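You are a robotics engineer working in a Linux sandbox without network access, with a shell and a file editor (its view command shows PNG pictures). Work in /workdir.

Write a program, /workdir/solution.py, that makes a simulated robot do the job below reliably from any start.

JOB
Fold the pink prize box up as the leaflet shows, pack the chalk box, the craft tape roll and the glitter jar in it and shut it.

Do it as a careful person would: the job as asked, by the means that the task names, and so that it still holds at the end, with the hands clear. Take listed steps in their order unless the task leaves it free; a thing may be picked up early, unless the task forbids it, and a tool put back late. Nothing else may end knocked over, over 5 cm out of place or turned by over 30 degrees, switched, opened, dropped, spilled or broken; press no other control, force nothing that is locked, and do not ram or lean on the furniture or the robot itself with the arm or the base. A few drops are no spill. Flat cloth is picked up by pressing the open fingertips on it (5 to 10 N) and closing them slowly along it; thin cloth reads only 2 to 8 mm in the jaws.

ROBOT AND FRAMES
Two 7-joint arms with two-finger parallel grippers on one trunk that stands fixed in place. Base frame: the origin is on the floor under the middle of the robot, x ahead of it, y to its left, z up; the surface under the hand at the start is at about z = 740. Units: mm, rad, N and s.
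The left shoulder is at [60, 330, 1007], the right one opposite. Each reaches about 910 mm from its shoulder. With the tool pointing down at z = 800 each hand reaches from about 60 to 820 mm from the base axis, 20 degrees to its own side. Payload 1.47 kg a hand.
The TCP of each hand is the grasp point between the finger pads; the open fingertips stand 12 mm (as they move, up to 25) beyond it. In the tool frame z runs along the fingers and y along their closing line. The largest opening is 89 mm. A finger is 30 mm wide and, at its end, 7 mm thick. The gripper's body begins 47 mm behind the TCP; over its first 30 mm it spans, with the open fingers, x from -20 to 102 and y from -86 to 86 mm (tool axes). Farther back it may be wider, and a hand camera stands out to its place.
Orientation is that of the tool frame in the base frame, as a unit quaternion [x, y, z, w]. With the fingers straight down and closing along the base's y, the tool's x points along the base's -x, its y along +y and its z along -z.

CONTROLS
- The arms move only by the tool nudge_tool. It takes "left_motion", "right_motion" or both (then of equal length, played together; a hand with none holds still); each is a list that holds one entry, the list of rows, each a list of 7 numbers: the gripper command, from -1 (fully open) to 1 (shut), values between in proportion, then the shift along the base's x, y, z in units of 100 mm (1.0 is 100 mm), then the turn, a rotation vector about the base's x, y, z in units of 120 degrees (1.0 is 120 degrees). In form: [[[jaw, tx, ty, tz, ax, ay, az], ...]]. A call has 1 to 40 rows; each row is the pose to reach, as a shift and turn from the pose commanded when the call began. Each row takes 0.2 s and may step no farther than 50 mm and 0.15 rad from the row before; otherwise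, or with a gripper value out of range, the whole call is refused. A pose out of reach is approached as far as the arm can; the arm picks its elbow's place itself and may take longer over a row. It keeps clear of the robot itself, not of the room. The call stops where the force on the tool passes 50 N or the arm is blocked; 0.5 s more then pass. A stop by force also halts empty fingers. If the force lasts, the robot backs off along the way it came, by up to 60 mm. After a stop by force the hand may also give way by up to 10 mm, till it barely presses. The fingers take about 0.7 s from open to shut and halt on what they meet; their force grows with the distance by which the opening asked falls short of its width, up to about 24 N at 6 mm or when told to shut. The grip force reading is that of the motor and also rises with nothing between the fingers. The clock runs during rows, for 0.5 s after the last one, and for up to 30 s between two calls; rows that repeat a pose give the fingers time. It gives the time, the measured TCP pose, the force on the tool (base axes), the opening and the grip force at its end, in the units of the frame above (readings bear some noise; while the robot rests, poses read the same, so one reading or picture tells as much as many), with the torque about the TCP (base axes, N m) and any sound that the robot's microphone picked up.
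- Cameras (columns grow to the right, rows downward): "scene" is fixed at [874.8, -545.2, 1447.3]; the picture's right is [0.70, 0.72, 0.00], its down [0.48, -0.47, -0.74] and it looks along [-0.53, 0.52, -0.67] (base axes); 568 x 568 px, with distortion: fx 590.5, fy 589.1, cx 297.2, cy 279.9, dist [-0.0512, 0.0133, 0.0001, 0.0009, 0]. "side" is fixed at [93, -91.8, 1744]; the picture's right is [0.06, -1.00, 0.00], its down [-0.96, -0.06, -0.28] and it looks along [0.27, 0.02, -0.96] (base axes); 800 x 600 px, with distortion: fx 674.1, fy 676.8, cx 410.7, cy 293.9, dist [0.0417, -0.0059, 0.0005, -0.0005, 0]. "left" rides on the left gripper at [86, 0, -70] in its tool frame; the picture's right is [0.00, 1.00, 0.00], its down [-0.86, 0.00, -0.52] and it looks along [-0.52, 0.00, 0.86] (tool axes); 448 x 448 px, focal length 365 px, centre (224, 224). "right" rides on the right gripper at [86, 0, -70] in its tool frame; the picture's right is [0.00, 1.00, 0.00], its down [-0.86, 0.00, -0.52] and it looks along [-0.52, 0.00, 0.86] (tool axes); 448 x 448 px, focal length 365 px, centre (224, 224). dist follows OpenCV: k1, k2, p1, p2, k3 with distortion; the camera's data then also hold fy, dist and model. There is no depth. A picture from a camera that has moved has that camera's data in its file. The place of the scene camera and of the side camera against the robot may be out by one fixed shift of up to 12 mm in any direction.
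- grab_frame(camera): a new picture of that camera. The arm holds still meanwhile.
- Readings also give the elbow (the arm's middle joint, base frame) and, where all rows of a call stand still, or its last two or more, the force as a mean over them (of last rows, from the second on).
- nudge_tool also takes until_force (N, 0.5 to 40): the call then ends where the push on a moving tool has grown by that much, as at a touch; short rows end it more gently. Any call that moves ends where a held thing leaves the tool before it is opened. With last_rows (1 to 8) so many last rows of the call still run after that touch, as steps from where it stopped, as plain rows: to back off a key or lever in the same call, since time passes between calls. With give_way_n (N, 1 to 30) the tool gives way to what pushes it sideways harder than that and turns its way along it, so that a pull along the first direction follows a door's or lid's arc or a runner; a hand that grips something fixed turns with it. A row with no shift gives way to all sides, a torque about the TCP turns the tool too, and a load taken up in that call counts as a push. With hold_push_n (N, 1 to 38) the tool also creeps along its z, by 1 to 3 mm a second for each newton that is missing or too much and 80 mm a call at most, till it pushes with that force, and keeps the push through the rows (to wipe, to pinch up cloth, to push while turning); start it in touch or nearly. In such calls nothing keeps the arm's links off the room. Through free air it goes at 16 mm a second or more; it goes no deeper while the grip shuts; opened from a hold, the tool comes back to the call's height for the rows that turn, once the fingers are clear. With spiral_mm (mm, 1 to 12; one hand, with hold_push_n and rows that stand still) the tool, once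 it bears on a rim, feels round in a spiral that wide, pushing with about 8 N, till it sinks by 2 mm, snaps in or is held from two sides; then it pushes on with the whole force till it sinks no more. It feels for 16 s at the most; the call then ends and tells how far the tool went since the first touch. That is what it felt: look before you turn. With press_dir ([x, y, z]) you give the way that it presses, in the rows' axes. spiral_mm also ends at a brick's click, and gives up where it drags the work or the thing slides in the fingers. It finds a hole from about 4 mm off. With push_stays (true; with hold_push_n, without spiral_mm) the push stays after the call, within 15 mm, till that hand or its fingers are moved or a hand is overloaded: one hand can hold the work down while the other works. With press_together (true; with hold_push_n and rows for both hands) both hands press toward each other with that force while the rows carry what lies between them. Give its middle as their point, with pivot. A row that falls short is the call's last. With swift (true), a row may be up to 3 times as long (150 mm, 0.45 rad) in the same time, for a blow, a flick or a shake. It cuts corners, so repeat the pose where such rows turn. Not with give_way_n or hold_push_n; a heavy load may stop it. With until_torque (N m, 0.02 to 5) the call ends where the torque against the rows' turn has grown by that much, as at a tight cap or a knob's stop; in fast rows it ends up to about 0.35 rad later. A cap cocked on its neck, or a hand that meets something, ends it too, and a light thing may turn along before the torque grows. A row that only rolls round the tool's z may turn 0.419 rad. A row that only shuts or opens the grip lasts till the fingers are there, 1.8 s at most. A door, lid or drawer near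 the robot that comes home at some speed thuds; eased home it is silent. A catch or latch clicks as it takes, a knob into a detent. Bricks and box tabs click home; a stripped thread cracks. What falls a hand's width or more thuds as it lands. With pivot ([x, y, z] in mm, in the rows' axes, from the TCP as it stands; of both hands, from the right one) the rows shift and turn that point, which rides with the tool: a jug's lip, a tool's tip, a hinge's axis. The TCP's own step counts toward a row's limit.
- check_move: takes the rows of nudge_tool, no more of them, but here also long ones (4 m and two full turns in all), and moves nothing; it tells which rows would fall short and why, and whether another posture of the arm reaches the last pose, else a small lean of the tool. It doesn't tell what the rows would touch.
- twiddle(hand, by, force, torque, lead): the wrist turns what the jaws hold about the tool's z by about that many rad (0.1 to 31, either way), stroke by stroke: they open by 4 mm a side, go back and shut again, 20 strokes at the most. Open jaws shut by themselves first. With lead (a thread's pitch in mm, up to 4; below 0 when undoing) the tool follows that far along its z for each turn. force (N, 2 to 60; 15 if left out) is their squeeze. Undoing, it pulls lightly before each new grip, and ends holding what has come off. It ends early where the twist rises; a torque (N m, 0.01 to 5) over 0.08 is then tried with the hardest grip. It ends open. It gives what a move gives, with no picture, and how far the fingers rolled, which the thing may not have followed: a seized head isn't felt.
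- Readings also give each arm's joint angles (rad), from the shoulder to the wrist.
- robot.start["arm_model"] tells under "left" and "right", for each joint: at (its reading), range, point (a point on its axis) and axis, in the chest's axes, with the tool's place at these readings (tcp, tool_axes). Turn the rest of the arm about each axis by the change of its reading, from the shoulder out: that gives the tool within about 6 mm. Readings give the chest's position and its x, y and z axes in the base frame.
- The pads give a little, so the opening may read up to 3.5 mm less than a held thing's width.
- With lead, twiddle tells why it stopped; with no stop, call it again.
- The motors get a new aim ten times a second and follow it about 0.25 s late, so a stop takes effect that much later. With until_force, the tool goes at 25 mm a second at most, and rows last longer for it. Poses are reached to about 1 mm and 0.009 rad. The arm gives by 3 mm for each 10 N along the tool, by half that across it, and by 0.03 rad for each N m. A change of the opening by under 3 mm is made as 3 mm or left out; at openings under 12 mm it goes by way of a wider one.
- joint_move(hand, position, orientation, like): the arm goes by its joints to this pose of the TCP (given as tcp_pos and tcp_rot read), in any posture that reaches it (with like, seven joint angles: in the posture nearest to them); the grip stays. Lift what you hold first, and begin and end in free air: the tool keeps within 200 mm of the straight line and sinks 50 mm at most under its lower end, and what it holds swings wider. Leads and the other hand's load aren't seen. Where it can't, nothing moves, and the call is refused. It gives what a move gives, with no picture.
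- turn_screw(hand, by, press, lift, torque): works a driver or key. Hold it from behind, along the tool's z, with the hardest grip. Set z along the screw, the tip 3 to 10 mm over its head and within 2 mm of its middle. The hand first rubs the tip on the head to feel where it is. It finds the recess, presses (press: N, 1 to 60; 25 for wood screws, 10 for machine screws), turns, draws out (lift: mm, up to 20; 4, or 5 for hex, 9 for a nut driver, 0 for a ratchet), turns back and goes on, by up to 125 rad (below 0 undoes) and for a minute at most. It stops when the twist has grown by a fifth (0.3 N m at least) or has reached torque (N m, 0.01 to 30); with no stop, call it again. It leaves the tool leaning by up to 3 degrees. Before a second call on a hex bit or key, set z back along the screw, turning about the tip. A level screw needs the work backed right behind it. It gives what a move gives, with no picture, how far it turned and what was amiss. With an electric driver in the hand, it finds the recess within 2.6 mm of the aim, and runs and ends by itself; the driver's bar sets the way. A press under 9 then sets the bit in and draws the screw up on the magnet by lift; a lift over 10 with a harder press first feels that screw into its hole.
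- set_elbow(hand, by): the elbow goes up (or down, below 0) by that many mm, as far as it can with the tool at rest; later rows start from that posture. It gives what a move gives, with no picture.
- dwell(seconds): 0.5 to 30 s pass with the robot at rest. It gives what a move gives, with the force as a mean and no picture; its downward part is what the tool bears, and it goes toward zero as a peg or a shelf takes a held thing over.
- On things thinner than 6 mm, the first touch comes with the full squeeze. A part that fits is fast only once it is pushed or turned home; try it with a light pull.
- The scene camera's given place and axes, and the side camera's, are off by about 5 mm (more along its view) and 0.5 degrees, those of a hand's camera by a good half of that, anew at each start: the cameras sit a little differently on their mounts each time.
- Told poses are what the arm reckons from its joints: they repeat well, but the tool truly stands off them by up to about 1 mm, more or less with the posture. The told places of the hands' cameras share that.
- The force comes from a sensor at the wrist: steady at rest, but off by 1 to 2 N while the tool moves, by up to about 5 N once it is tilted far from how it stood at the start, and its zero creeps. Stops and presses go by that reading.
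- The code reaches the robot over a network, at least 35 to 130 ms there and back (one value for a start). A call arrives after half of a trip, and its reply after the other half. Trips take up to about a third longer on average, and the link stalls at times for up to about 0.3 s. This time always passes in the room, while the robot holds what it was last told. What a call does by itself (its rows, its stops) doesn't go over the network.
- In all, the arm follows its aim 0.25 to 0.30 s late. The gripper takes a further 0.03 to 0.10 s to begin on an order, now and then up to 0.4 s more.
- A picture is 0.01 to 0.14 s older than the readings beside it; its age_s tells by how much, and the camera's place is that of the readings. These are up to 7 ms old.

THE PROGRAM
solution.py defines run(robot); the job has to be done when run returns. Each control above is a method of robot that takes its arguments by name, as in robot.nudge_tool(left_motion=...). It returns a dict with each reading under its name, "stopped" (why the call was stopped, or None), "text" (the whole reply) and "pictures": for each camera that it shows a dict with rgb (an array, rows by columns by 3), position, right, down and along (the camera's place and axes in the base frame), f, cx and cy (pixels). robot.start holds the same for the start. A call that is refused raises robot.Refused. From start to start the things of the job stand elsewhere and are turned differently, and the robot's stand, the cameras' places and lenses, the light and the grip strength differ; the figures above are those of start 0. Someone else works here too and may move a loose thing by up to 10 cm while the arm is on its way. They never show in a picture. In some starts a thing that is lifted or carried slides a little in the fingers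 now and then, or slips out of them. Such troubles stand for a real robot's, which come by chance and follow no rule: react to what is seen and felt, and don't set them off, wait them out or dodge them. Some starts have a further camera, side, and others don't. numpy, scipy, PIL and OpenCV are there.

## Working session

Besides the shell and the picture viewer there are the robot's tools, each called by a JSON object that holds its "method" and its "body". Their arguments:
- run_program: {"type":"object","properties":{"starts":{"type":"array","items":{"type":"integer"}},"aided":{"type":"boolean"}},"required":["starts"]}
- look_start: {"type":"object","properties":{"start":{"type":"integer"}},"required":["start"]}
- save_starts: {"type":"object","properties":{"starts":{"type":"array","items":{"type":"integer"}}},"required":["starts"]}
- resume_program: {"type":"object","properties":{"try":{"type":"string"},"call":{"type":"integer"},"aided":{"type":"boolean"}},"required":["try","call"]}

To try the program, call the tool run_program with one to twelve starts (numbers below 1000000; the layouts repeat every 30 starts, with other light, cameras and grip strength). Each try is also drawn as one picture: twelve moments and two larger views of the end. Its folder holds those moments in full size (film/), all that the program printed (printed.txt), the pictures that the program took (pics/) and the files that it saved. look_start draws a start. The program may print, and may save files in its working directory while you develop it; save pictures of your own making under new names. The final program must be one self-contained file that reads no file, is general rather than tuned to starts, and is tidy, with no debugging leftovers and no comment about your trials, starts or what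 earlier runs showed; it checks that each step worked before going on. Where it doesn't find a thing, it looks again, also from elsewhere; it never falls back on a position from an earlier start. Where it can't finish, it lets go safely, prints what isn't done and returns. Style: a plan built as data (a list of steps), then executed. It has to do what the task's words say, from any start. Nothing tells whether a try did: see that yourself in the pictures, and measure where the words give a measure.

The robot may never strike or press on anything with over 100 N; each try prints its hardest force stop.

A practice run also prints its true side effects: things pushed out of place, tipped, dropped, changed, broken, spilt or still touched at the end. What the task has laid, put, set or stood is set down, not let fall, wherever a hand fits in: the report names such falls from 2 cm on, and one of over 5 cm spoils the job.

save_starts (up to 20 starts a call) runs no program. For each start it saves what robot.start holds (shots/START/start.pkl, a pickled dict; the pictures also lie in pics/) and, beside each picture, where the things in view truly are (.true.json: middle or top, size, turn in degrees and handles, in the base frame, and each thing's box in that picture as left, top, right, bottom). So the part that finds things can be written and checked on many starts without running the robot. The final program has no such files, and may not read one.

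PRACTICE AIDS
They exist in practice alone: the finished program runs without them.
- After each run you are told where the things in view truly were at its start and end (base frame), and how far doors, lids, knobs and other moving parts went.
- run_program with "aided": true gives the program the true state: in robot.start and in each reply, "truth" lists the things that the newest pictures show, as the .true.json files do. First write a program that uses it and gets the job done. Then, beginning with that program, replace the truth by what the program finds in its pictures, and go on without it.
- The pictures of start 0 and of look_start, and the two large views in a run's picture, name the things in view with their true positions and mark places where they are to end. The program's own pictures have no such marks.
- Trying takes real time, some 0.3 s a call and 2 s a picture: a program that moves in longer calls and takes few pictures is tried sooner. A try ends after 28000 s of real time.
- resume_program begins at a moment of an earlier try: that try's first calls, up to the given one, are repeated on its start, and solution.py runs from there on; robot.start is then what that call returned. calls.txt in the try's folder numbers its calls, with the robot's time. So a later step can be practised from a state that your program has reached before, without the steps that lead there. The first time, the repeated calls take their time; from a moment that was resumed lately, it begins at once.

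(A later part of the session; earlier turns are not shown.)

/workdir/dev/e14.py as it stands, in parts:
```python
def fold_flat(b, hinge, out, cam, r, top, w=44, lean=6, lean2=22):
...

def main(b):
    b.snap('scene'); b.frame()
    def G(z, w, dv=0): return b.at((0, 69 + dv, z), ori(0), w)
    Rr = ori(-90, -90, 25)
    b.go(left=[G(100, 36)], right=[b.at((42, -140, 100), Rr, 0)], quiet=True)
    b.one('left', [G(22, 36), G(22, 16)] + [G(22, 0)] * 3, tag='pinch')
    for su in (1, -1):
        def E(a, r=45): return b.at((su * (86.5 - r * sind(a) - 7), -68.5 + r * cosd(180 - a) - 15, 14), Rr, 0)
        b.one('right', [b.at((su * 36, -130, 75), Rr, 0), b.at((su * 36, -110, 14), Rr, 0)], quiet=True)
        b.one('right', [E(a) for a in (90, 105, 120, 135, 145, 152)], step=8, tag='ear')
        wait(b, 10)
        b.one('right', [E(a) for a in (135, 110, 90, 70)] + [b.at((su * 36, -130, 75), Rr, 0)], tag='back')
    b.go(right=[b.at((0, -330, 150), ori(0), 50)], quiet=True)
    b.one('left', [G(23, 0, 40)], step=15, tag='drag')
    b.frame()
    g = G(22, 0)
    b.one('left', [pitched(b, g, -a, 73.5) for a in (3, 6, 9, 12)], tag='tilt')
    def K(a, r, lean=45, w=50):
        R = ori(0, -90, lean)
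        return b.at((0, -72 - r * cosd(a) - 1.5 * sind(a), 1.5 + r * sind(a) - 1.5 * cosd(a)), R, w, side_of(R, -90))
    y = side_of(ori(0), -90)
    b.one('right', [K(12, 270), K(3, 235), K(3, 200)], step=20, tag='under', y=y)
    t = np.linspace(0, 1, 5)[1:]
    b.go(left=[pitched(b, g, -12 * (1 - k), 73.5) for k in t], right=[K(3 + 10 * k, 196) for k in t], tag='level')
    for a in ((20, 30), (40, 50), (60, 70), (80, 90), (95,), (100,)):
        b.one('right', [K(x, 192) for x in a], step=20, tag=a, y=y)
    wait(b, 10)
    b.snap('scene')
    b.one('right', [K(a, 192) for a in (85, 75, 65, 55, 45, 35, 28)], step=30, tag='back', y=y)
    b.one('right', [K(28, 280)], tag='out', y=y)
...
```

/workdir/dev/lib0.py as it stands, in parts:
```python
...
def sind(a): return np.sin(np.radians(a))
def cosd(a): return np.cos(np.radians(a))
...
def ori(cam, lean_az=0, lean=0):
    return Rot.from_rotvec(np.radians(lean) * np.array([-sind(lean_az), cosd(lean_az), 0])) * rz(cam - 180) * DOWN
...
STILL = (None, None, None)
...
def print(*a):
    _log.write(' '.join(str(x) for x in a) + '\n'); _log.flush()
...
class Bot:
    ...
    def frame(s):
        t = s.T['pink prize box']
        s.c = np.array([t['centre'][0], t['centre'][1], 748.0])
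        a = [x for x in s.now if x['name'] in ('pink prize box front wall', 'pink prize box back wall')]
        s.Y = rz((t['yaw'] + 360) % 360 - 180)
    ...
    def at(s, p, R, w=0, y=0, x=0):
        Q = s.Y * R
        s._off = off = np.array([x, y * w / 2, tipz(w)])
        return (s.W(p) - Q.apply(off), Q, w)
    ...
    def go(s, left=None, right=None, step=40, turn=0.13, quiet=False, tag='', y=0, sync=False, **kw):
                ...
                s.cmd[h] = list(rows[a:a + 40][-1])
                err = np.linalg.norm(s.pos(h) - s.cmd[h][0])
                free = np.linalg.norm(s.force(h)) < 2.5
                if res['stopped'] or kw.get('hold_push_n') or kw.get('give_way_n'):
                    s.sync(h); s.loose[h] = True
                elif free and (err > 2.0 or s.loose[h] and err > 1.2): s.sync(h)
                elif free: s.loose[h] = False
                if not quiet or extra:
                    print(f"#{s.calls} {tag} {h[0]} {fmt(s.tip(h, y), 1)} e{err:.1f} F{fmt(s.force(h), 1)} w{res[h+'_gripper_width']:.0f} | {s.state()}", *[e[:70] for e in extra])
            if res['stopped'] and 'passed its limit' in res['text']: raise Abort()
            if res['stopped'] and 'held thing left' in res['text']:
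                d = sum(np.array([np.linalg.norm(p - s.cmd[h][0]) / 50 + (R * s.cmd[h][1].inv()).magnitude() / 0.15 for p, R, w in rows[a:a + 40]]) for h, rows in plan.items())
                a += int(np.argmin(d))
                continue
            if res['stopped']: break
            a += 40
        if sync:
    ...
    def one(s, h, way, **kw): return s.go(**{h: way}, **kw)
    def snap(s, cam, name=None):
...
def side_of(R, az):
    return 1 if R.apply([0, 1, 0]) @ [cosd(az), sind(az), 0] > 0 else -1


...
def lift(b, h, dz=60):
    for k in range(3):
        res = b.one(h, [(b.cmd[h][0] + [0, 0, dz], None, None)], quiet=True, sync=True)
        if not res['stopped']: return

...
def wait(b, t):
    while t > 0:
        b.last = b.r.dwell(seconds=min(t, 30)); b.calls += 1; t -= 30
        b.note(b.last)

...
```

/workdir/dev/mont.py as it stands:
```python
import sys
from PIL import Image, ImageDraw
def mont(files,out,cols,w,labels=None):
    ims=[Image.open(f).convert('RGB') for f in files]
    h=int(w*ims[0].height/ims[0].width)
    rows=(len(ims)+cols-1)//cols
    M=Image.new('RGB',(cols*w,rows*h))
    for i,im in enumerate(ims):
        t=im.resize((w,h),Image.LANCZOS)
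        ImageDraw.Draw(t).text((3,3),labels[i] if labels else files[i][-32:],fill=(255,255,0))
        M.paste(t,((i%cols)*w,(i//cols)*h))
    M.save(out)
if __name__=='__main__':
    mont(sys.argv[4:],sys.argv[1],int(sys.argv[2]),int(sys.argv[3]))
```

{"method": "resume_program", "body": {"try": "runs/022_start0", "call": 138, "aided": true}}

```text
start 0: the program ran to its end; ended at 410 s after 52 calls; force stops 1, the hardest at 65 N; side effects: prize lid is still touched; picture: runs/024_start0/film.png
truly, at the start (base frame, mm): pink prize box middle [402.0, -148.0, 749.0], turned 179.0 degrees; chalk box middle [289.0, 131.0, 758.0], turned 120.0 degrees; pink prize box inside top [402.0, -150.0, 751.0], turned 179.0 degrees; craft tape roll middle [384.0, 150.0, 758.0], turned -35.0 degrees; glitter jar middle [291.0, 49.0, 760.0], turned 150.0 degrees; pink prize box back wall middle [400.0, -244.0, 749.0], turned to -0.0 degrees (shut 90.0, open 0.0); pink prize box left back ear middle [510.0, -245.0, 749.0], turned to 0.0 degrees (shut 90.0, open 0.0); project board middle [401.0, -160.0, 744.0], turned -91.0 degrees; pink prize box left side middle [512.0, -150.0, 749.0], turned to 0.0 degrees (shut 90.0, open 0.0); pink prize box lid middle [398.0, -334.0, 749.0], turned to 0.0 degrees (shut 90.0, open 0.0); pink prize box left lid wing middle [499.0, -339.0, 749.0], turned to 0.0 degrees (shut 90.0, open 0.0); pink prize box right back ear middle [290.0, -241.0, 749.0], turned to 0.0 degrees (shut 90.0, open 0.0); pink prize box right side middle [291.0, -146.0, 749.0], turned to 0.0 degrees (shut 90.0, open 0.0); pink prize box right lid wing middle [298.0, -336.0, 749.0], turned to 0.0 degrees (shut 90.0, open 0.0); pink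 prize box front wall middle [403.0, -52.0, 749.0], turned to -0.0 degrees (shut 90.0, open 0.0); pink prize box lid flap middle [397.0, -420.0, 749.0], turned to 0.0 degrees (shut 90.0, open 0.0)
truly, at the end (base frame, mm): pink prize box middle [416.0, -134.0, 795.0], turned 180.0 degrees; chalk box middle [292.0, 129.0, 758.0], turned 120.0 degrees; pink prize box inside top [416.0, -136.0, 795.0], turned 180.0 degrees; craft tape roll middle [386.0, 148.0, 758.0], turned -35.0 degrees; glitter jar middle [293.0, 47.0, 760.0], turned 150.0 degrees; pink prize box lid middle [415.0, -304.0, 749.0], turned to -0.0 degrees (shut 90.0, open 0.0); pink prize box back wall middle [416.0, -213.0, 749.0], turned to 39.1 degrees (shut 90.0, open 0.0); pink prize box right lid wing middle [333.0, -306.0, 768.0], turned to 90.9 degrees (shut 90.0, open 0.0); pink prize box left back ear middle [475.0, -202.0, 770.0], turned to 89.6 degrees (shut 90.0, open 0.0); pink prize box right back ear middle [356.0, -201.0, 770.0], turned to 90.2 degrees (shut 90.0, open 0.0); pink prize box lid flap middle [414.0, -390.0, 750.0], turned to 1.1 degrees (shut 90.0, open 0.0); pink prize box left lid wing middle [515.0, -308.0, 750.0], turned to 0.2 degrees (shut 90.0, open 0.0); project board middle [404.0, -162.0, 744.0], turned -91.0 degrees; pink prize box left side middle [503.0, -150.0, 813.0], turned to 90.0 degrees (shut 90.0, open 0.0); pink prize box right side middle [330.0, -148.0, 813.0], turned to 90.2 degrees (shut 90.0, open 0.0); pink prize box wall top middle [416.0, -111.0, 875.0], turned to 92.1 degrees (shut 90.0, open 0.0)
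truly, parts that move: pink prize box back wall turns from 90 (shut) to 0 (open) degrees: -0 at the start, -0.2 to 90.5 on the way, 39.1 at the end; pink prize box left back ear turns from 90 (shut) to 0 (open) degrees: 0 at the start, 0 to 151.3 on the way, 89.6 at the end; pink prize box left side turns from 90 (shut) to 0 (open) degrees: 0 at the start, 0 to 90.1 on the way, 90 at the end; pink prize box lid turns from 90 (shut) to 0 (open) degrees: 0 at the start, -3 to 13.3 on the way, -0 at the end; pink prize box left lid wing turns from 90 (shut) to 0 (open) degrees: 0 at the start, 0 to 0.2 on the way, 0.2 at the end; pink prize box right back ear turns from 90 (shut) to 0 (open) degrees: 0 at the start, 0 to 152.8 on the way, 90.2 at the end; pink prize box right side turns from 90 (shut) to 0 (open) degrees: 0 at the start, 0 to 90.2 on the way, 90.2 at the end; pink prize box right lid wing turns from 90 (shut) to 0 (open) degrees: 0 at the start, 0 to 152.5 on the way, 90.9 at the end
```

```bash
cd /workdir; R=$(ls -d runs/*|tail -1); cat $R/log.txt; python3 dev/mont.py dev/m1.png 2 568 $R/v_02_scene.png $R/v_03_scene.png $R/v_04_scene.png $R/v_05_scene.png
```

```text
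#1 snap 01 scene F=89 I=85 SL=90 SR=90 T=94 bL=78 bR=77 fL=90 fR=90 ~box=413,-154,750,y179,t0
#3 pinch l (-0.3,69.0,22.4) e0.6 F(-0.2,-0.0,0.4) w10 | F=90 I=87
#5 ear r (57.8,-43.2,13.2) e1.2 F(-1.6,0.3,-0.4) w0 | bL=151 ~box=414,-154,750,y179,t0
#7 back r (35.5,-129.8,75.0) e0.7 F(-0.2,0.2,-0.3) w0 | bL=90 ~box=413,-154,750,y179,t0
#9 ear r (-58.5,-43.3,13.7) e0.6 F(0.4,0.1,0.1) w0 | bR=153
#11 back r (-36.7,-130.0,74.8) e0.9 F(-0.7,-0.2,-0.2) w0 | bR=91
#13 drag l (0.0,108.9,23.4) e0.4 F(0.5,-0.3,-0.1) w10 | ~box=414,-114,750,y179,t0
#14 tilt l (0.4,74.1,22.4) e0.5 F(0.1,-0.3,0.1) w10 | ~box=414,-112,764,y179,t12
#15 under r (0.1,-271.3,10.3) e0.6 F(-0.5,-0.1,-0.8) w50 | lid=-3 ~box=415,-112,764,y179,t11
#16 level l (0.4,69.4,22.6) e0.8 F(0.4,0.0,0.1) w10 | flap=1 lid=8 ~box=414,-114,751,y179,t1
#16 level r (-0.5,-245.1,60.9) e1.2 F(-0.9,-0.0,-0.5) w50 | 
#17 (20, 30) r (-0.1,-238.4,95.9) e0.8 F(-0.7,-0.6,-1.8) w50 | F=91 flap=2 lid=13 ~box=414,-114,752,y179,t2
#18 (40, 50) r (-0.8,-195.5,147.1) e1.5 F(-0.9,-0.2,-1.3) w50 | 
#19 (60, 70) r (-0.6,-138.3,181.1) e1.0 F(-0.4,-0.8,-1.0) w50 | F=90 ~box=414,-114,752,y179,t1
#20 (80, 90) r (-0.1,-72.6,192.8) e1.1 F(-0.6,-0.9,-0.9) w50 | B=80 lid=11 ~box=414,-114,751,y179,t1
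#21 (95,) r (-0.5,-55.5,193.0) e1.3 F(-0.4,-0.5,-0.8) w50 | B=86
#22 (100,) r (-0.6,-39.8,190.8) e0.7 F(-0.8,-0.8,-0.9) w50 | B=91
#24 snap 02 scene B=91 F=90 I=87 SL=90 SR=90 T=94 fL=90 fR=90 flap=2 lid=11 ~box=414,-114,751,y179,t1
#25 back r (-0.2,-241.9,90.4) e0.3 F(-0.8,0.1,-0.6) w50 | flap=1 lid=0 ~box=414,-114,750,y179,t0
#26 out r (-0.8,-319.0,131.3) e1.2 F(-0.5,0.1,-1.1) w50 | 
#27 let go l (-0.2,69.5,110.1) e0.7 F(0.0,-0.5,-0.2) w36 | F=89 T=92 lid=-1 ~box=414,-114,749,y179,t0
#28 snap 03 scene F=89 I=87 SL=90 SR=90 T=92 bR=91 fL=90 fR=90 flap=1 lid=-1 ~box=414,-114,749,y179,t0
#30 lay l (0.0,-157.4,22.0) e0.3 F(0.1,-0.1,0.2) w0 | B=39 bR=90 lid=0 ~box=414,-130,794,y179,t39
#33 hold l (2.1,-162.3,6.5) e2.6 F(-6.4,10.7,27.3) w0 | ~box=414,-131,795,y179,t39
#34 snap 04 scene B=39 SL=90 SR=90 T=92 bL=90 bR=90 flap=1 ~box=414,-131,795,y179,t39
[411.0, -301.0, 749.0] {'name': 'pink prize box', 'centre': [414.0, -131.0, 795.0], 'size': [173.0, 143.0, 3.0], 'yaw': 179.0, 'tilt': 39, 'foot_top_z': [748.0, 841.0]}
#39 edge r (-119.5,-207.3,-0.4) e2.8 F(-11.9,0.4,6.7) w46 | 
#40 pry r (-109.1,-208.6,24.4) e1.6 F(-11.3,-3.2,3.4) w46 | wR=39 ~box=415,-132,795,y179,t39
#42 under r (-121.3,-207.1,2.6) e1.1 F(-0.0,0.2,-0.4) w30 | wR=17
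#43 edge r (-115.9,-206.6,1.1) e6.2 F(-6.5,0.5,1.3) w32 | wR=15
#44 pry2 r (-107.5,-206.9,17.3) e1.8 F(-6.2,-0.5,-0.3) w31 | wR=42 ~box=415,-133,795,y179,t39
#45 in r (-91.7,-206.6,26.5) e1.6 F(-4.6,0.0,1.4) w31 | wR=70 ~box=416,-133,795,y179,t39
#46 135 r (-59.8,-207.8,24.9) e2.4 F(-3.4,0.0,1.7) w24 | wR=128
#47 158 r (-51.9,-207.7,16.0) e3.3 F(-2.1,0.2,2.7) w24 | wR=152
    B=39 SL=90 SR=90 T=92 bL=90 bR=90 flap=1 wR=153 ~box=416,-134,795,y180,t39 (-0.7,-0.5,2.6)
#49 back r (-84.7,-208.4,32.1) e3.7 F(-0.1,-0.2,0.2) w24 | wR=91
#50 up r (-86.8,-208.0,35.2) e46.8 F(-0.0,0.1,-0.3) w24 |  right hand out of reach, approached as far as the arm can: row 1 (row 
#51  r (-5.5,-209.9,51.6) e121.2 F(-2.5,-1.2,0.2) w40 |  stopped in row 4 (right hand): the force on the tool passed its limit 
#52 snap 05 scene B=39 SL=90 SR=90 T=92 bL=90 bR=90 flap=1 wR=91 ~box=416,-134,795,y180,t39
```

View /workdir/dev/m1.png

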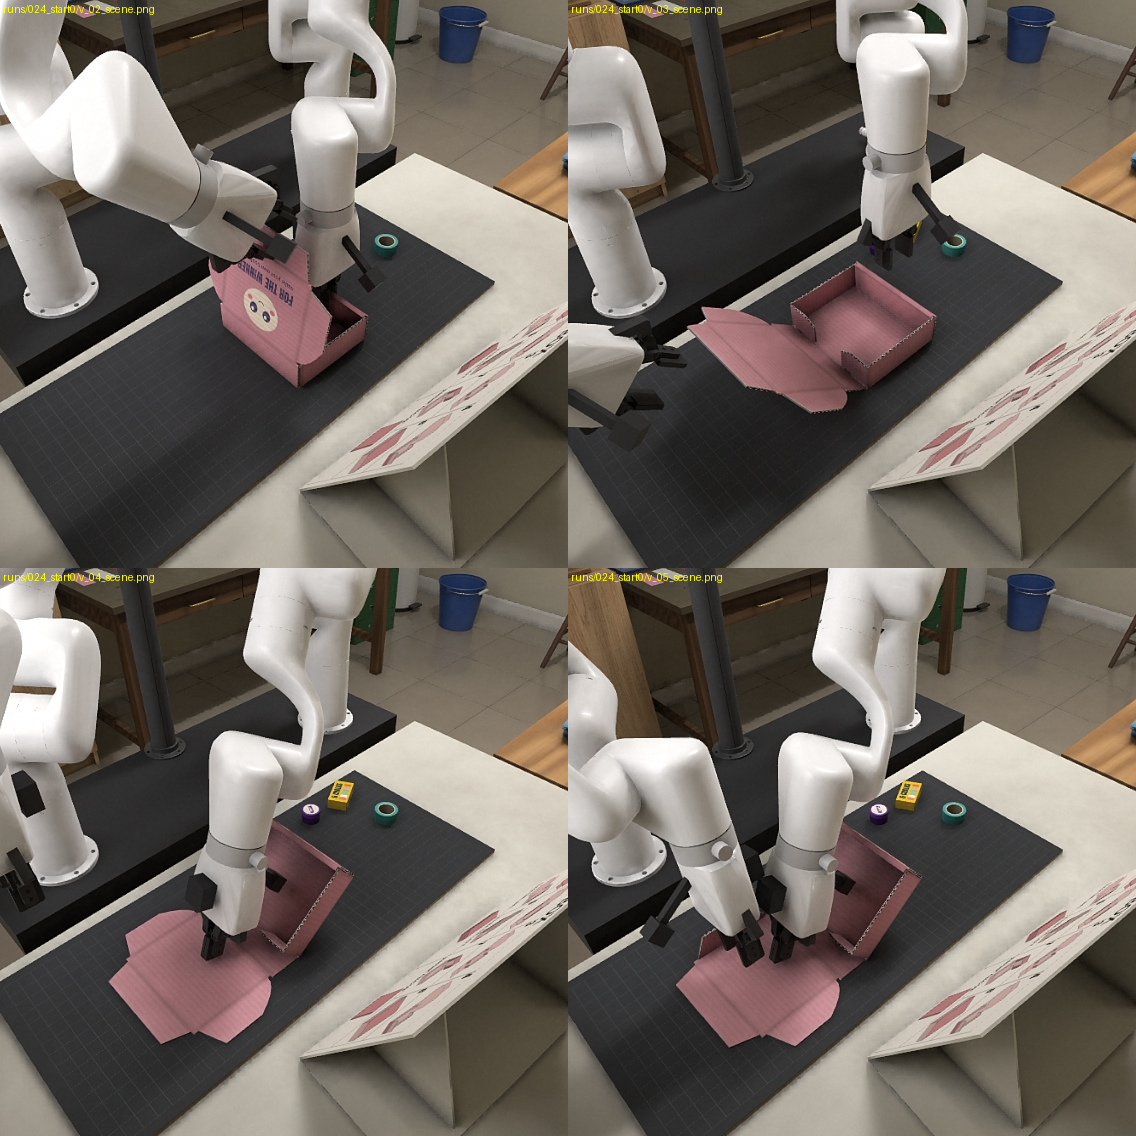

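```bash
cd /workdir; sed -i 's/\*\[e\[:70\] for e in extra\]/*[e[:(70 if "held thing" in e else 330)] for e in extra]/' dev/lib0.py; tail -8 runs/024_start0/calls.txt
python3 - <<'E'
s=open('dev/e14.py').read()
head=s[:s.index('def main(b):')]
open('dev/e15.py','w').write(head+'''def main(b):
    b.snap('scene'); b.frame()
    L = ori(90, 90, 20)
    b.cmd['right'][2] = 24
    t = b.T['pink prize box lid']['centre']
    b.c[:2] = np.array(t[:2]) - b.Y.apply([0, -186.5, 0])[:2]
    print(b.last['right_joint angles'])
    R = ori(-90, 180, 22)
    b.one('right', [b.at((-111, -208, 75), R, 24, side_of(R, 180))], tag='up')
    print(b.last['right_joint angles'])
    b.one('right', [b.at((-110, -310, 90), ori(-90), 44), b.at((110, -310, 90), ori(-90), 44)], tag='round')
    fold_flat(b, (81.5, -208), 0, -90, 38.5, 162)
    b.snap('scene')
    b.one('right', [b.at((110, -310, 90), ori(-90), 44), b.at((0, -300, 90), ori(0), 44)], quiet=True)
    fold_flat(b, (0, -253), -90, 0, 38, 172, lean2=30)
    b.one('right', [b.at((0, -330, 190), ori(0), 40)], quiet=True)
    b.snap('scene')
    def H(a, r=88): return b.at((0, -72 - r * cosd(a) + 7 * sind(a), 7 + r * sind(a)), L, 0)
    b.one('left', [H(a) for a in range(10, 91, 10)], step=12, tag='let up', sync=True)
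    b.one('left', [b.at((0, 40, 130), L, 0)], tag='away')
    b.snap('scene')
''')
E
cat dev/lib0.py dev/e15.py > solution.py
```

```text
183 391.4 s nudge_tool
184 393.6 s nudge_tool
185 395.2 s nudge_tool
186 405.7 s dwell
187 408.0 s nudge_tool
188 408.8 s nudge_tool
189 410.1 s nudge_tool
190 410.1 s grab_frame
```

{"method": "resume_program", "body": {"try": "runs/024_start0", "call": 187, "aided": true}}

```text
start 0: the program ran to its end; ended at 494 s after 42 calls; force stops 0; side effects: none; picture: runs/025_start0/film.png
truly, at the start (base frame, mm): pink prize box middle [402.0, -148.0, 749.0], turned 179.0 degrees; chalk box middle [289.0, 131.0, 758.0], turned 120.0 degrees; pink prize box inside top [402.0, -150.0, 751.0], turned 179.0 degrees; craft tape roll middle [384.0, 150.0, 758.0], turned -35.0 degrees; glitter jar middle [291.0, 49.0, 760.0], turned 150.0 degrees; pink prize box back wall middle [400.0, -244.0, 749.0], turned to -0.0 degrees (shut 90.0, open 0.0); pink prize box left back ear middle [510.0, -245.0, 749.0], turned to 0.0 degrees (shut 90.0, open 0.0); project board middle [401.0, -160.0, 744.0], turned -91.0 degrees; pink prize box left side middle [512.0, -150.0, 749.0], turned to 0.0 degrees (shut 90.0, open 0.0); pink prize box lid middle [398.0, -334.0, 749.0], turned to 0.0 degrees (shut 90.0, open 0.0); pink prize box left lid wing middle [499.0, -339.0, 749.0], turned to 0.0 degrees (shut 90.0, open 0.0); pink prize box right back ear middle [290.0, -241.0, 749.0], turned to 0.0 degrees (shut 90.0, open 0.0); pink prize box right side middle [291.0, -146.0, 749.0], turned to 0.0 degrees (shut 90.0, open 0.0); pink prize box right lid wing middle [298.0, -336.0, 749.0], turned to 0.0 degrees (shut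 90.0, open 0.0); pink prize box front wall middle [403.0, -52.0, 749.0], turned to -0.0 degrees (shut 90.0, open 0.0); pink prize box lid flap middle [397.0, -420.0, 749.0], turned to 0.0 degrees (shut 90.0, open 0.0)
truly, at the end (base frame, mm): pink prize box middle [418.0, -82.0, 761.0], turned 179.0 degrees; chalk box middle [292.0, 129.0, 758.0], turned 120.0 degrees; pink prize box inside top [417.0, -84.0, 762.0], turned 179.0 degrees; craft tape roll middle [386.0, 147.0, 758.0], turned -35.0 degrees; glitter jar middle [293.0, 47.0, 760.0], turned 150.0 degrees; pink prize box wall top middle [418.0, -22.0, 819.0], turned to 92.1 degrees (shut 90.0, open 0.0); pink prize box inner wall middle [418.0, -22.0, 795.0], turned to 87.0 degrees (shut 90.0, open 0.0); pink prize box front wall middle [418.0, -15.0, 796.0], turned to 89.4 degrees (shut 90.0, open 0.0); pink prize box left front ear middle [475.0, -19.0, 796.0], turned to 89.6 degrees (shut 90.0, open 0.0); pink prize box right side middle [331.0, -85.0, 785.0], turned to 90.1 degrees (shut 90.0, open 0.0); pink prize box left side middle [504.0, -87.0, 785.0], turned to 90.0 degrees (shut 90.0, open 0.0); pink prize box right back ear middle [357.0, -153.0, 774.0], turned to 90.0 degrees (shut 90.0, open 0.0); pink prize box left back ear middle [476.0, -154.0, 774.0], turned to 89.4 degrees (shut 90.0, open 0.0); pink prize box back wall middle [416.0, -174.0, 762.0], turned to 40.1 degrees (shut 90.0, open 0.0); project board middle [404.0, -162.0, 744.0], turned -91.0 degrees; pink prize box lid flap middle [415.0, -295.0, 856.0], turned to 103.0 degrees (shut 90.0, open 0.0)
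truly, parts that move: pink prize box back wall turns from 90 (shut) to 0 (open) degrees: -0 at the start, -0.2 to 90.5 on the way, 40.1 at the end; pink prize box left back ear turns from 90 (shut) to 0 (open) degrees: 0 at the start, 0 to 151.3 on the way, 89.4 at the end; pink prize box left side turns from 90 (shut) to 0 (open) degrees: 0 at the start, 0 to 90.1 on the way, 90 at the end; pink prize box lid turns from 90 (shut) to 0 (open) degrees: 0 at the start, -3 to 13.3 on the way, -0.2 at the end; pink prize box left lid wing turns from 90 (shut) to 0 (open) degrees: 0 at the start, 0 to 161.1 on the way, 96.2 at the end; pink prize box right back ear turns from 90 (shut) to 0 (open) degrees: 0 at the start, 0 to 152.8 on the way, 90 at the end; pink prize box right side turns from 90 (shut) to 0 (open) degrees: 0 at the start, 0 to 90.2 on the way, 90.1 at the end; pink prize box right lid wing turns from 90 (shut) to 0 (open) degrees: 0 at the start, 0 to 152.5 on the way, 90.9 at the end
```

```bash
cd /workdir; R=$(ls -d runs/*|tail -1); echo $R; cat $R/log.txt; tail -3 $R/calls.txt; python3 dev/mont.py dev/m1.png 2 568 $R/v_03_scene.png $R/v_04_scene.png
```

```text
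runs/025_start0
#1 snap 01 scene B=39 SL=90 SR=90 T=92 bL=90 bR=90 flap=1 wR=91 ~box=416,-134,795,y180,t39
[0.557, -0.749, -1.014, 3.131, -1.468, 0.463, 2.517]
#2 up r (-80.0,-204.2,40.7) e43.8 F(0.1,-0.2,0.0) w24 |  right hand out of reach, approached as far as the arm can: row 1 (row 1: the arm would meet the robot's body; short by 20.0 mm and 0.0 rad)
[0.529, -0.799, -0.993, 3.147, -1.424, 0.497, 2.47]
#3 round r (109.8,-311.2,89.3) e1.4 F(-0.6,-0.1,-0.3) w44 | 
#8 edge r (119.1,-208.5,3.9) e4.3 F(11.2,0.2,-1.0) w46 | wL=6 ~box=416,-134,795,y179,t39
#9 pry r (104.9,-208.7,30.1) e4.3 F(8.6,-0.1,3.9) w46 | wL=50
#11 under r (121.0,-207.9,2.4) e0.7 F(-0.6,0.0,-0.4) w30 | wL=21 ~box=416,-135,795,y179,t39
#12 edge r (114.8,-207.3,6.2) e7.6 F(5.7,1.4,0.9) w31 | wL=25
#13 pry2 r (103.2,-207.4,21.2) e2.0 F(4.7,1.5,-0.5) w31 | wL=53
#14 in r (87.9,-207.4,28.5) e1.0 F(3.2,1.1,0.3) w31 | wL=78
#15 135 r (60.6,-208.8,23.0) e1.3 F(3.0,0.9,0.7) w24 | wL=133
#16 162 r (52.6,-208.7,12.7) e1.4 F(1.8,0.2,2.1) w24 | wL=160
    B=39 SL=90 SR=90 T=92 bL=90 bR=90 flap=1 wL=161 wR=91 ~box=416,-135,795,y179,t39 (1.8,-0.3,1.6)
#18 back r (85.3,-208.5,27.9) e3.4 F(-0.9,0.0,-0.8) w24 | wL=96
#19 up r (110.7,-207.8,75.6) e1.1 F(-0.7,0.2,-1.0) w24 | 
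#20 snap 02 scene B=39 SL=90 SR=90 T=92 bL=90 bR=90 flap=1 wL=96 wR=91 ~box=416,-135,795,y179,t39
#26 edge r (0.3,-292.5,0.1) e0.7 F(-2.0,-12.3,-0.6) w46 | flap=2 ~box=417,-135,795,y179,t39
#27 pry r (0.8,-280.9,27.1) e2.5 F(-3.3,-9.8,3.6) w46 | flap=45
#29 under r (0.0,-292.7,3.0) e0.4 F(-0.1,-0.3,-0.9) w30 | flap=18
#30 edge r (-0.2,-289.5,3.5) e3.0 F(-2.0,-7.6,1.5) w32 | flap=19
#31 pry2 r (0.6,-279.7,19.9) e0.7 F(-0.5,-6.0,1.0) w31 | flap=47
#32 in r (0.3,-264.1,27.3) e1.3 F(-0.4,-3.7,0.7) w31 | flap=73
#33 135 r (0.2,-232.4,22.6) e1.2 F(-0.4,-3.5,0.2) w24 | flap=136
#34 172 r (0.6,-223.1,8.2) e1.9 F(0.2,-2.7,2.8) w24 | flap=172
    B=39 SL=90 SR=90 T=92 bL=90 bR=90 flap=172 wL=96 wR=91 ~box=417,-135,795,y179,t39 (0.4,-2.6,2.7)
#36 back r (-0.6,-256.2,29.3) e3.3 F(-0.6,0.3,-0.8) w24 | flap=103
#37 up r (0.0,-283.8,74.8) e0.9 F(-0.2,0.0,-0.9) w24 | 
#39 snap 03 scene B=39 SL=90 SR=90 T=92 bL=90 bR=90 flap=103 wL=96 wR=91 ~box=417,-135,795,y179,t39
#40 let up l (-5.6,-59.8,70.3) e25.6 F(0.2,-0.1,-0.2) w0 | B=41 F=89 I=87 bL=89 fR=90 ~box=417,-95,790,y179,t35
#41 away l (-0.3,40.0,130.0) e0.2 F(-0.3,-0.4,0.0) w0 | B=40 fL=90 ~box=417,-86,773,y179,t19
#42 snap 04 scene B=40 F=89 I=87 SL=90 SR=90 T=92 bL=89 bR=90 fL=90 fR=90 ~box=418,-83,765,y179,t13
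227 492.6 s nudge_tool
228 493.7 s nudge_tool
229 493.8 s grab_frame
```

View /workdir/dev/m1.png

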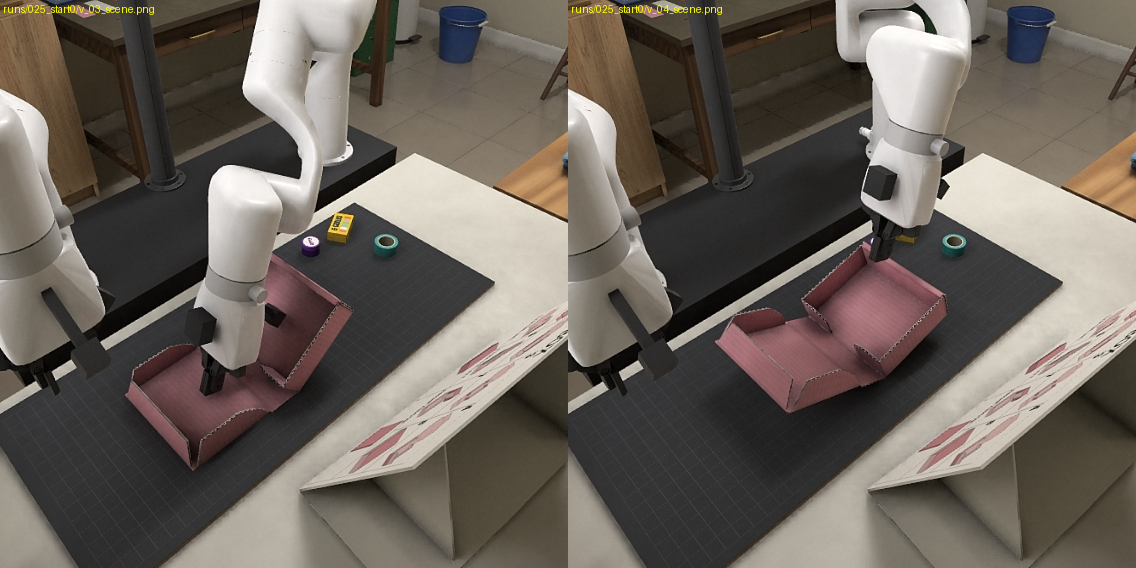

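```bash
cd /workdir
cat > dev/e16.py <<'E'

def main(b):
    wait(b, 6)
    b.snap('scene'); b.frame()
    b.cmd['left'][2] = 0
    L = ori(0, 90, 35); y = side_of(L, 90)
    def H(z): return b.at((0, 65, z + 3.5), L, 0)
    Rr = ori(0, -90, 50)
    def K(a, r=166): return b.at((0, -72 - r * cosd(a) - 5 * sind(a), 1.5 + r * sind(a) - 5 * cosd(a)), Rr, 0)
    b.go(left=[H(130)], right=[K(25, 260)], quiet=True)
    b.one('left', [H(60)], quiet=True)
    b.one('left', [H(40)], step=3, until_force=5, tag='rim')
    b.one('left', [STILL] * 5, hold_push_n=18, press_dir=[0, 0, -1], push_stays=True, tag='hold')
    b.snap('scene')
    b.one('right', [K(25)] + [K(a) for a in range(35, 91, 10)], step=20, tag='B')
    def C(a, r=112, lean=50): return b.at((0, -72 + r * sind(a) - 6 * cosd(a), 49.5 + r * cosd(a) + 6 * sind(a)), ori(0, -90, lean), 0)
    for a in (0, 10, 20, 30, 45, 60):
        b.one('right', [C(a)], step=12, tag=a)
    b.snap('scene')
    b.one('left', [b.at((0, 85, 80), L, 0), b.at((0, 150, 130), L, 0)], tag='off')
    for a in (68, 74, 80, 84, 87, 90):
        b.one('right', [C(a, lean=40)], step=6, tag=a, until_force=15)
        b.snap('scene') if a in (74, 84) else None
    b.one('right', [STILL] * 8, hold_push_n=12, press_dir=[0, 0, -1], tag='press')
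    wait(b, 10)
    b.snap('scene')
    lift(b, 'right', 80)
    b.one('right', [b.at((0, -200, 150), ori(0), 0)], tag='away')
    b.snap('scene')
    wait(b, 10)
    b.snap('scene')
E
cat dev/lib0.py dev/e16.py > solution.py
```

```text
(no output)
```

{"method": "resume_program", "body": {"try": "runs/025_start0", "call": 228, "aided": true}}

```text
start 0: the program ran to its end; ended at 552 s after 32 calls; force stops 0; side effects: none; picture: runs/026_start0/film.png
truly, at the start (base frame, mm): pink prize box middle [402.0, -148.0, 749.0], turned 179.0 degrees; chalk box middle [289.0, 131.0, 758.0], turned 120.0 degrees; pink prize box inside top [402.0, -150.0, 751.0], turned 179.0 degrees; craft tape roll middle [384.0, 150.0, 758.0], turned -35.0 degrees; glitter jar middle [291.0, 49.0, 760.0], turned 150.0 degrees; pink prize box back wall middle [400.0, -244.0, 749.0], turned to -0.0 degrees (shut 90.0, open 0.0); pink prize box left back ear middle [510.0, -245.0, 749.0], turned to 0.0 degrees (shut 90.0, open 0.0); project board middle [401.0, -160.0, 744.0], turned -91.0 degrees; pink prize box left side middle [512.0, -150.0, 749.0], turned to 0.0 degrees (shut 90.0, open 0.0); pink prize box lid middle [398.0, -334.0, 749.0], turned to 0.0 degrees (shut 90.0, open 0.0); pink prize box left lid wing middle [499.0, -339.0, 749.0], turned to 0.0 degrees (shut 90.0, open 0.0); pink prize box right back ear middle [290.0, -241.0, 749.0], turned to 0.0 degrees (shut 90.0, open 0.0); pink prize box right side middle [291.0, -146.0, 749.0], turned to 0.0 degrees (shut 90.0, open 0.0); pink prize box right lid wing middle [298.0, -336.0, 749.0], turned to 0.0 degrees (shut 90.0, open 0.0); pink prize box front wall middle [403.0, -52.0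, 749.0], turned to -0.0 degrees (shut 90.0, open 0.0); pink prize box lid flap middle [397.0, -420.0, 749.0], turned to 0.0 degrees (shut 90.0, open 0.0)
truly, at the end (base frame, mm): pink prize box middle [418.0, -71.0, 749.0], turned 179.0 degrees; chalk box middle [292.0, 129.0, 758.0], turned 120.0 degrees; pink prize box inside top [418.0, -72.0, 751.0], turned 179.0 degrees; craft tape roll middle [386.0, 147.0, 758.0], turned -35.0 degrees; glitter jar middle [294.0, 47.0, 760.0], turned 150.0 degrees; pink prize box wall top middle [418.0, -2.0, 797.0], turned to 92.1 degrees (shut 90.0, open 0.0); pink prize box front wall middle [418.0, 1.0, 774.0], turned to 89.4 degrees (shut 90.0, open 0.0); pink prize box inner wall middle [418.0, -6.0, 774.0], turned to 87.0 degrees (shut 90.0, open 0.0); pink prize box lid middle [417.0, -150.0, 851.0], turned to 56.6 degrees (shut 90.0, open 0.0); pink prize box lid flap middle [417.0, -112.0, 903.0], turned to 103.1 degrees (shut 90.0, open 0.0); pink prize box left lid wing middle [497.0, -133.0, 848.0], turned to 96.1 degrees (shut 90.0, open 0.0); pink prize box right lid wing middle [335.0, -131.0, 848.0], turned to 90.6 degrees (shut 90.0, open 0.0); pink prize box back wall middle [417.0, -157.0, 769.0], turned to 52.1 degrees (shut 90.0, open 0.0); pink prize box left side middle [504.0, -71.0, 774.0], turned to 90.0 degrees (shut 90.0, open 0.0); pink prize box right side middle [331.0, -70.0, 774.0], turned to 90.1 degrees (shut 90.0, open 0.0); pink prize box left back ear middle [477.0, -140.0, 773.0], turned to 88.4 degrees (shut 90.0, open 0.0)
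truly, parts that move: pink prize box back wall turns from 90 (shut) to 0 (open) degrees: -0 at the start, -0 to 90.6 on the way, 52.1 at the end; pink prize box left back ear turns from 90 (shut) to 0 (open) degrees: 0 at the start, 0 to 90.9 on the way, 88.4 at the end; pink prize box left side turns from 90 (shut) to 0 (open) degrees: 0 at the start, 0 to 90 on the way, 90 at the end; pink prize box lid turns from 90 (shut) to 0 (open) degrees: 0 at the start, -0.4 to 92.9 on the way, 56.6 at the end; pink prize box left lid wing turns from 90 (shut) to 0 (open) degrees: 0 at the start, 0 to 161.1 on the way, 96.1 at the end; pink prize box right back ear turns from 90 (shut) to 0 (open) degrees: 0 at the start, 0 to 90.2 on the way, 89.3 at the end; pink prize box right side turns from 90 (shut) to 0 (open) degrees: 0 at the start, 0 to 90.2 on the way, 90.1 at the end; pink prize box right lid wing turns from 90 (shut) to 0 (open) degrees: 0 at the start, 0 to 90.9 on the way, 90.6 at the end
```

```bash
cd /workdir; R=$(ls -d runs/*|tail -1); cat $R/log.txt; python3 dev/mont.py dev/m1.png 3 480 $R/v_02_scene.png $R/v_03_scene.png $R/v_04_scene.png $R/v_05_scene.png $R/v_06_scene.png $R/v_07_scene.png
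```

```text
#2 snap 01 scene B=43 F=89 I=87 SL=90 SR=90 T=92 bL=89 bR=90 wR=91 ~box=418,-81,749,y179,t0
#5 rim l (1.2,65.0,52.4) e8.9 F(-0.2,0.5,0.8) w0 | flap=103
#6 hold l (1.2,64.1,50.7) e2.0 F(-5.2,4.1,17.5) w0 | F=91
#7 snap 02 scene B=43 F=91 I=87 SL=90 SR=90 T=92 bL=89 bR=90 flap=103 ~box=418,-81,749,y179,t0
#8 B r (-0.4,-90.4,166.1) e1.2 F(-0.6,-0.3,-1.4) w0 | B=82 lid=5 wL=96
#9 0 r (-0.2,-77.5,161.5) e0.5 F(-0.7,-0.6,-0.9) w0 | B=86
#10 10 r (-0.6,-58.2,160.6) e0.7 F(-1.2,-1.0,-0.9) w0 | B=91 lid=8
#11 20 r (-0.1,-39.9,156.5) e0.6 F(-0.1,-1.1,-0.6) w0 | lid=17
#12 30 r (-1.1,-21.6,149.1) e1.2 F(-0.1,-1.5,-1.2) w0 | lid=27 ~box=418,-81,750,y179,t0
#13 45 r (-0.3,2.5,132.6) e0.6 F(0.1,-0.8,-0.2) w0 | lid=42 ~box=418,-81,749,y179,t0
#14 60 r (-0.0,21.9,110.3) e0.4 F(-1.0,-0.2,-0.3) w0 | bL=90 lid=57
#15 snap 03 scene B=91 F=91 I=87 SL=90 SR=90 T=92 bL=90 bR=90 flap=103 lid=57 wL=96 wR=91 ~box=418,-81,749,y179,t0
#16 off l (-0.8,150.7,119.8) e10.1 F(0.1,0.2,0.5) w0 | F=89 lid=55 ~box=418,-73,750,y179,t0
#17 68 r (-0.7,29.7,96.7) e0.8 F(-1.2,-0.6,-0.1) w0 | lid=63 ~box=417,-71,749,y179,t0
#18 74 r (0.4,33.9,85.7) e0.6 F(-0.6,0.2,-0.1) w0 | lid=70
#19 snap 04 scene B=91 F=89 I=87 SL=90 SR=90 T=92 bL=90 flap=103 lid=70 wL=96 wR=91 ~box=417,-71,749,y179,t0
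#20 80 r (-0.2,37.3,74.3) e0.6 F(-0.6,-0.1,-0.4) w0 | lid=77
#21 84 r (-0.5,39.1,66.8) e0.7 F(-0.7,0.4,-0.3) w0 | lid=82
#22 snap 05 scene B=91 F=89 I=87 SL=90 SR=90 T=92 bL=90 flap=103 lid=82 wL=96 wR=91 ~box=417,-71,749,y179,t0
#23 87 r (-0.4,39.2,61.1) e0.6 F(-0.8,0.4,-0.2) w0 | lid=85
#24 90 r (0.4,40.0,55.5) e0.4 F(-0.4,-0.1,-0.4) w0 | lid=88
#25 press r (-0.0,40.8,47.4) e8.2 F(-3.4,-2.9,12.2) w0 | bL=91 flap=104 lid=93
#27 snap 06 scene B=91 F=89 I=87 SL=90 SR=90 T=92 bL=91 flap=104 lid=93 wL=96 wR=91 ~box=418,-71,749,y179,t0
#29 away r (0.7,-199.5,149.9) e0.8 F(-0.2,0.3,-0.6) w0 | B=52 bL=88 flap=103 lid=57
#30 snap 07 scene B=52 F=89 I=87 SL=90 SR=90 T=92 bL=88 flap=103 lid=57 wL=96 wR=91 ~box=418,-71,749,y179,t0
#32 snap 08 scene B=52 F=89 I=87 SL=90 SR=90 T=92 bL=88 flap=103 lid=57 wL=96 wR=91 ~box=418,-71,749,y179,t0
```

View /workdir/dev/m1.png

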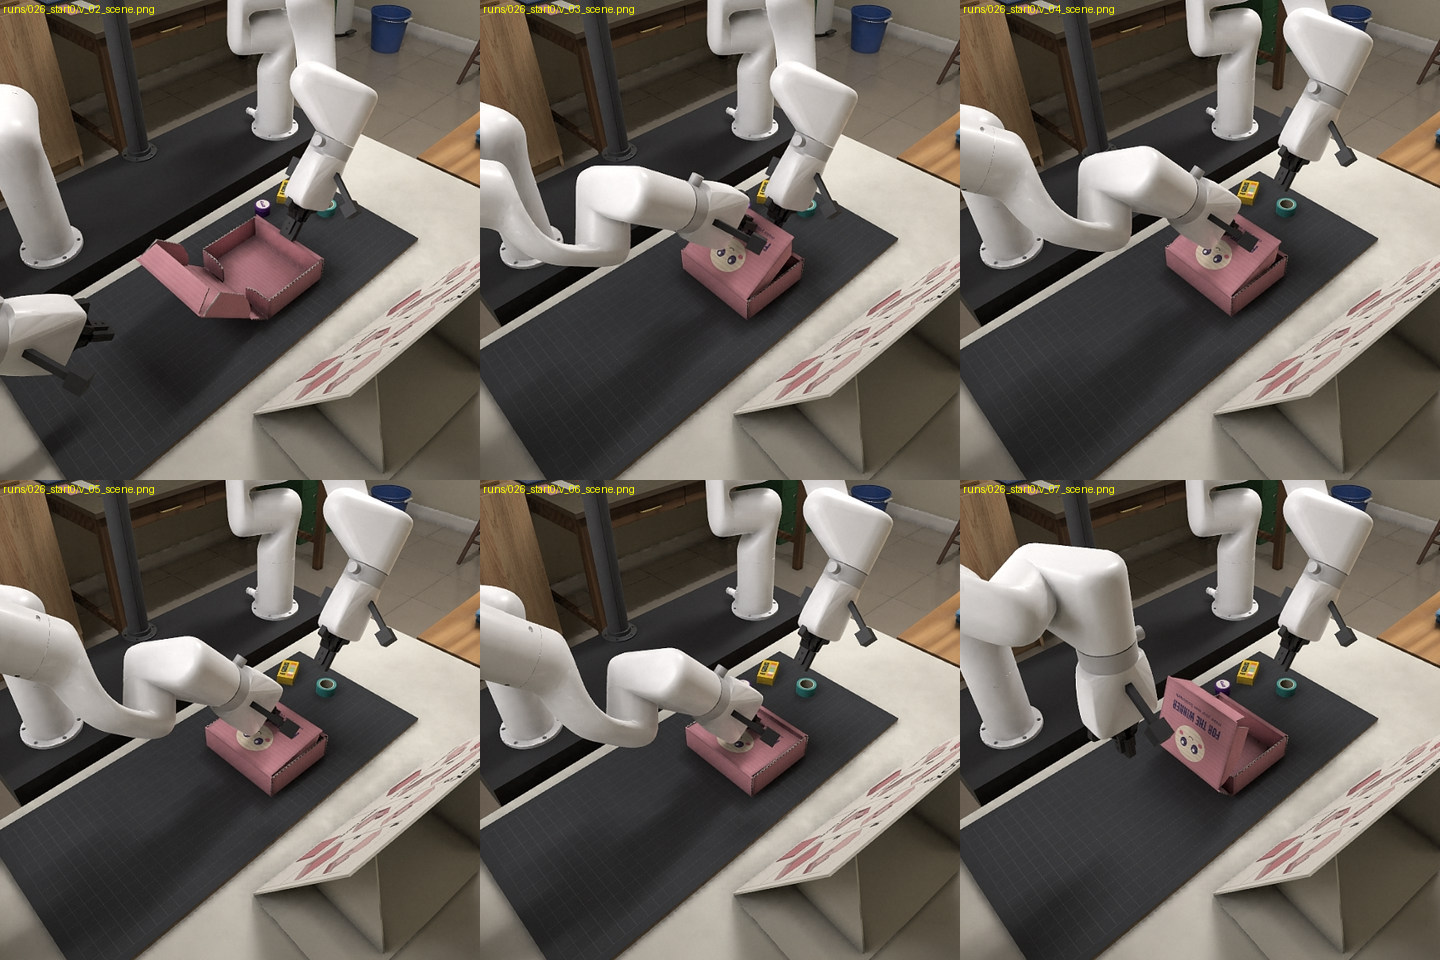

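```bash
cd /workdir
cat > dev/e17.py <<'E'

def main(b):
    b.snap('scene'); b.frame()
    b.cmd['left'][2] = 0; b.cmd['right'][2] = 0
    R = ori(0, -90, 30)
    b.one('right', [b.at((0, 52, 56), R, 0)], step=5, tag='front')
    b.one('right', [STILL] * 8, hold_push_n=15, press_dir=[0, 0, -1], tag='press')
    b.one('right', [STILL] * 12, hold_push_n=36, press_dir=[0, 0, -1], tag='press')
    b.snap('scene')
    wait(b, 30)
    b.snap('scene')
    b.one('right', [b.at((0, 52, 56), R, 0)], step=3, tag='ease')
    b.one('right', [b.at((0, 52, 62), R, 0)], step=3, tag='ease')
    b.snap('scene')
    b.one('right', [b.at((0, 52, 80), R, 0)], step=3, tag='ease')
    b.snap('scene')
E
cat dev/lib0.py dev/e17.py > solution.py; sed -n '250,256p' runs/026_start0/calls.txt; cat dev/rect.py; ls runs/003_start0 runs/004_start0 runs/005_start0
```

```text
250 524.2 s grab_frame
251 525.1 s nudge_tool
252 525.9 s nudge_tool
253 528.1 s nudge_tool
254 538.7 s dwell
255 538.7 s grab_frame
256 539.8 s nudge_tool
import numpy as np, cv2, pickle
def proj(pic,P):
    d=np.asarray(P,float)-pic['position']
    z=d@pic['along']; x=d@pic['right']/z; y=d@pic['down']/z
    if 'dist' in pic:
        k1,k2,p1,p2,k3=pic['dist']; r=x*x+y*y; s=1+k1*r+k2*r*r+k3*r**3
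        x,y=x*s+2*p1*x*y+p2*(r+2*x*x), y*s+p1*(r+2*y*y)+2*p2*x*y
    return np.stack([pic['cx']+pic['f']*x,pic['cy']+pic.get('fy',pic['f'])*y],-1)
def ortho(pic,c,yaw,us,vs,z):
    a=np.radians(yaw); U=np.array([np.cos(a),np.sin(a),0]); V=np.array([-np.sin(a),np.cos(a),0])
    P=np.array([c[0],c[1],z])+us[:,None,None]*U+vs[None,:,None]*V
    q=proj(pic,P).astype(np.float32)-0.5
    return cv2.remap(pic['rgb'],q[...,0],q[...,1],cv2.INTER_CUBIC)
runs/003_start0:
calls.txt
film
film.png
pics
printed.txt
solution.py
v_all_side.pkl
v_all_side.png
v_leaf0_right.pkl
v_leaf0_right.png
v_leaf1_right.pkl
v_leaf1_right.png
v_leaf2_right.pkl
v_leaf2_right.png
v_leaf3_right.pkl
v_leaf3_right.png
v_leaf4_right.pkl
v_leaf4_right.png
v_top0_right.pkl
v_top0_right.png
v_top1_right.pkl
v_top1_right.png
v_top2_right.pkl
v_top2_right.png

runs/004_start0:
calls.txt
film
film.png
pics
printed.txt
solution.py
v_01_scene.pkl
v_01_scene.png
v_02_scene.pkl
v_02_scene.png
v_03_scene.pkl
v_03_scene.png
v_04_side.pkl
v_04_side.png

runs/005_start0:
calls.txt
film
film.png
log.txt
pics
printed.txt
solution.py
v_01_scene.pkl
v_01_scene.png
v_02_scene.pkl
v_02_scene.png
v_03_scene.pkl
v_03_scene.png
```

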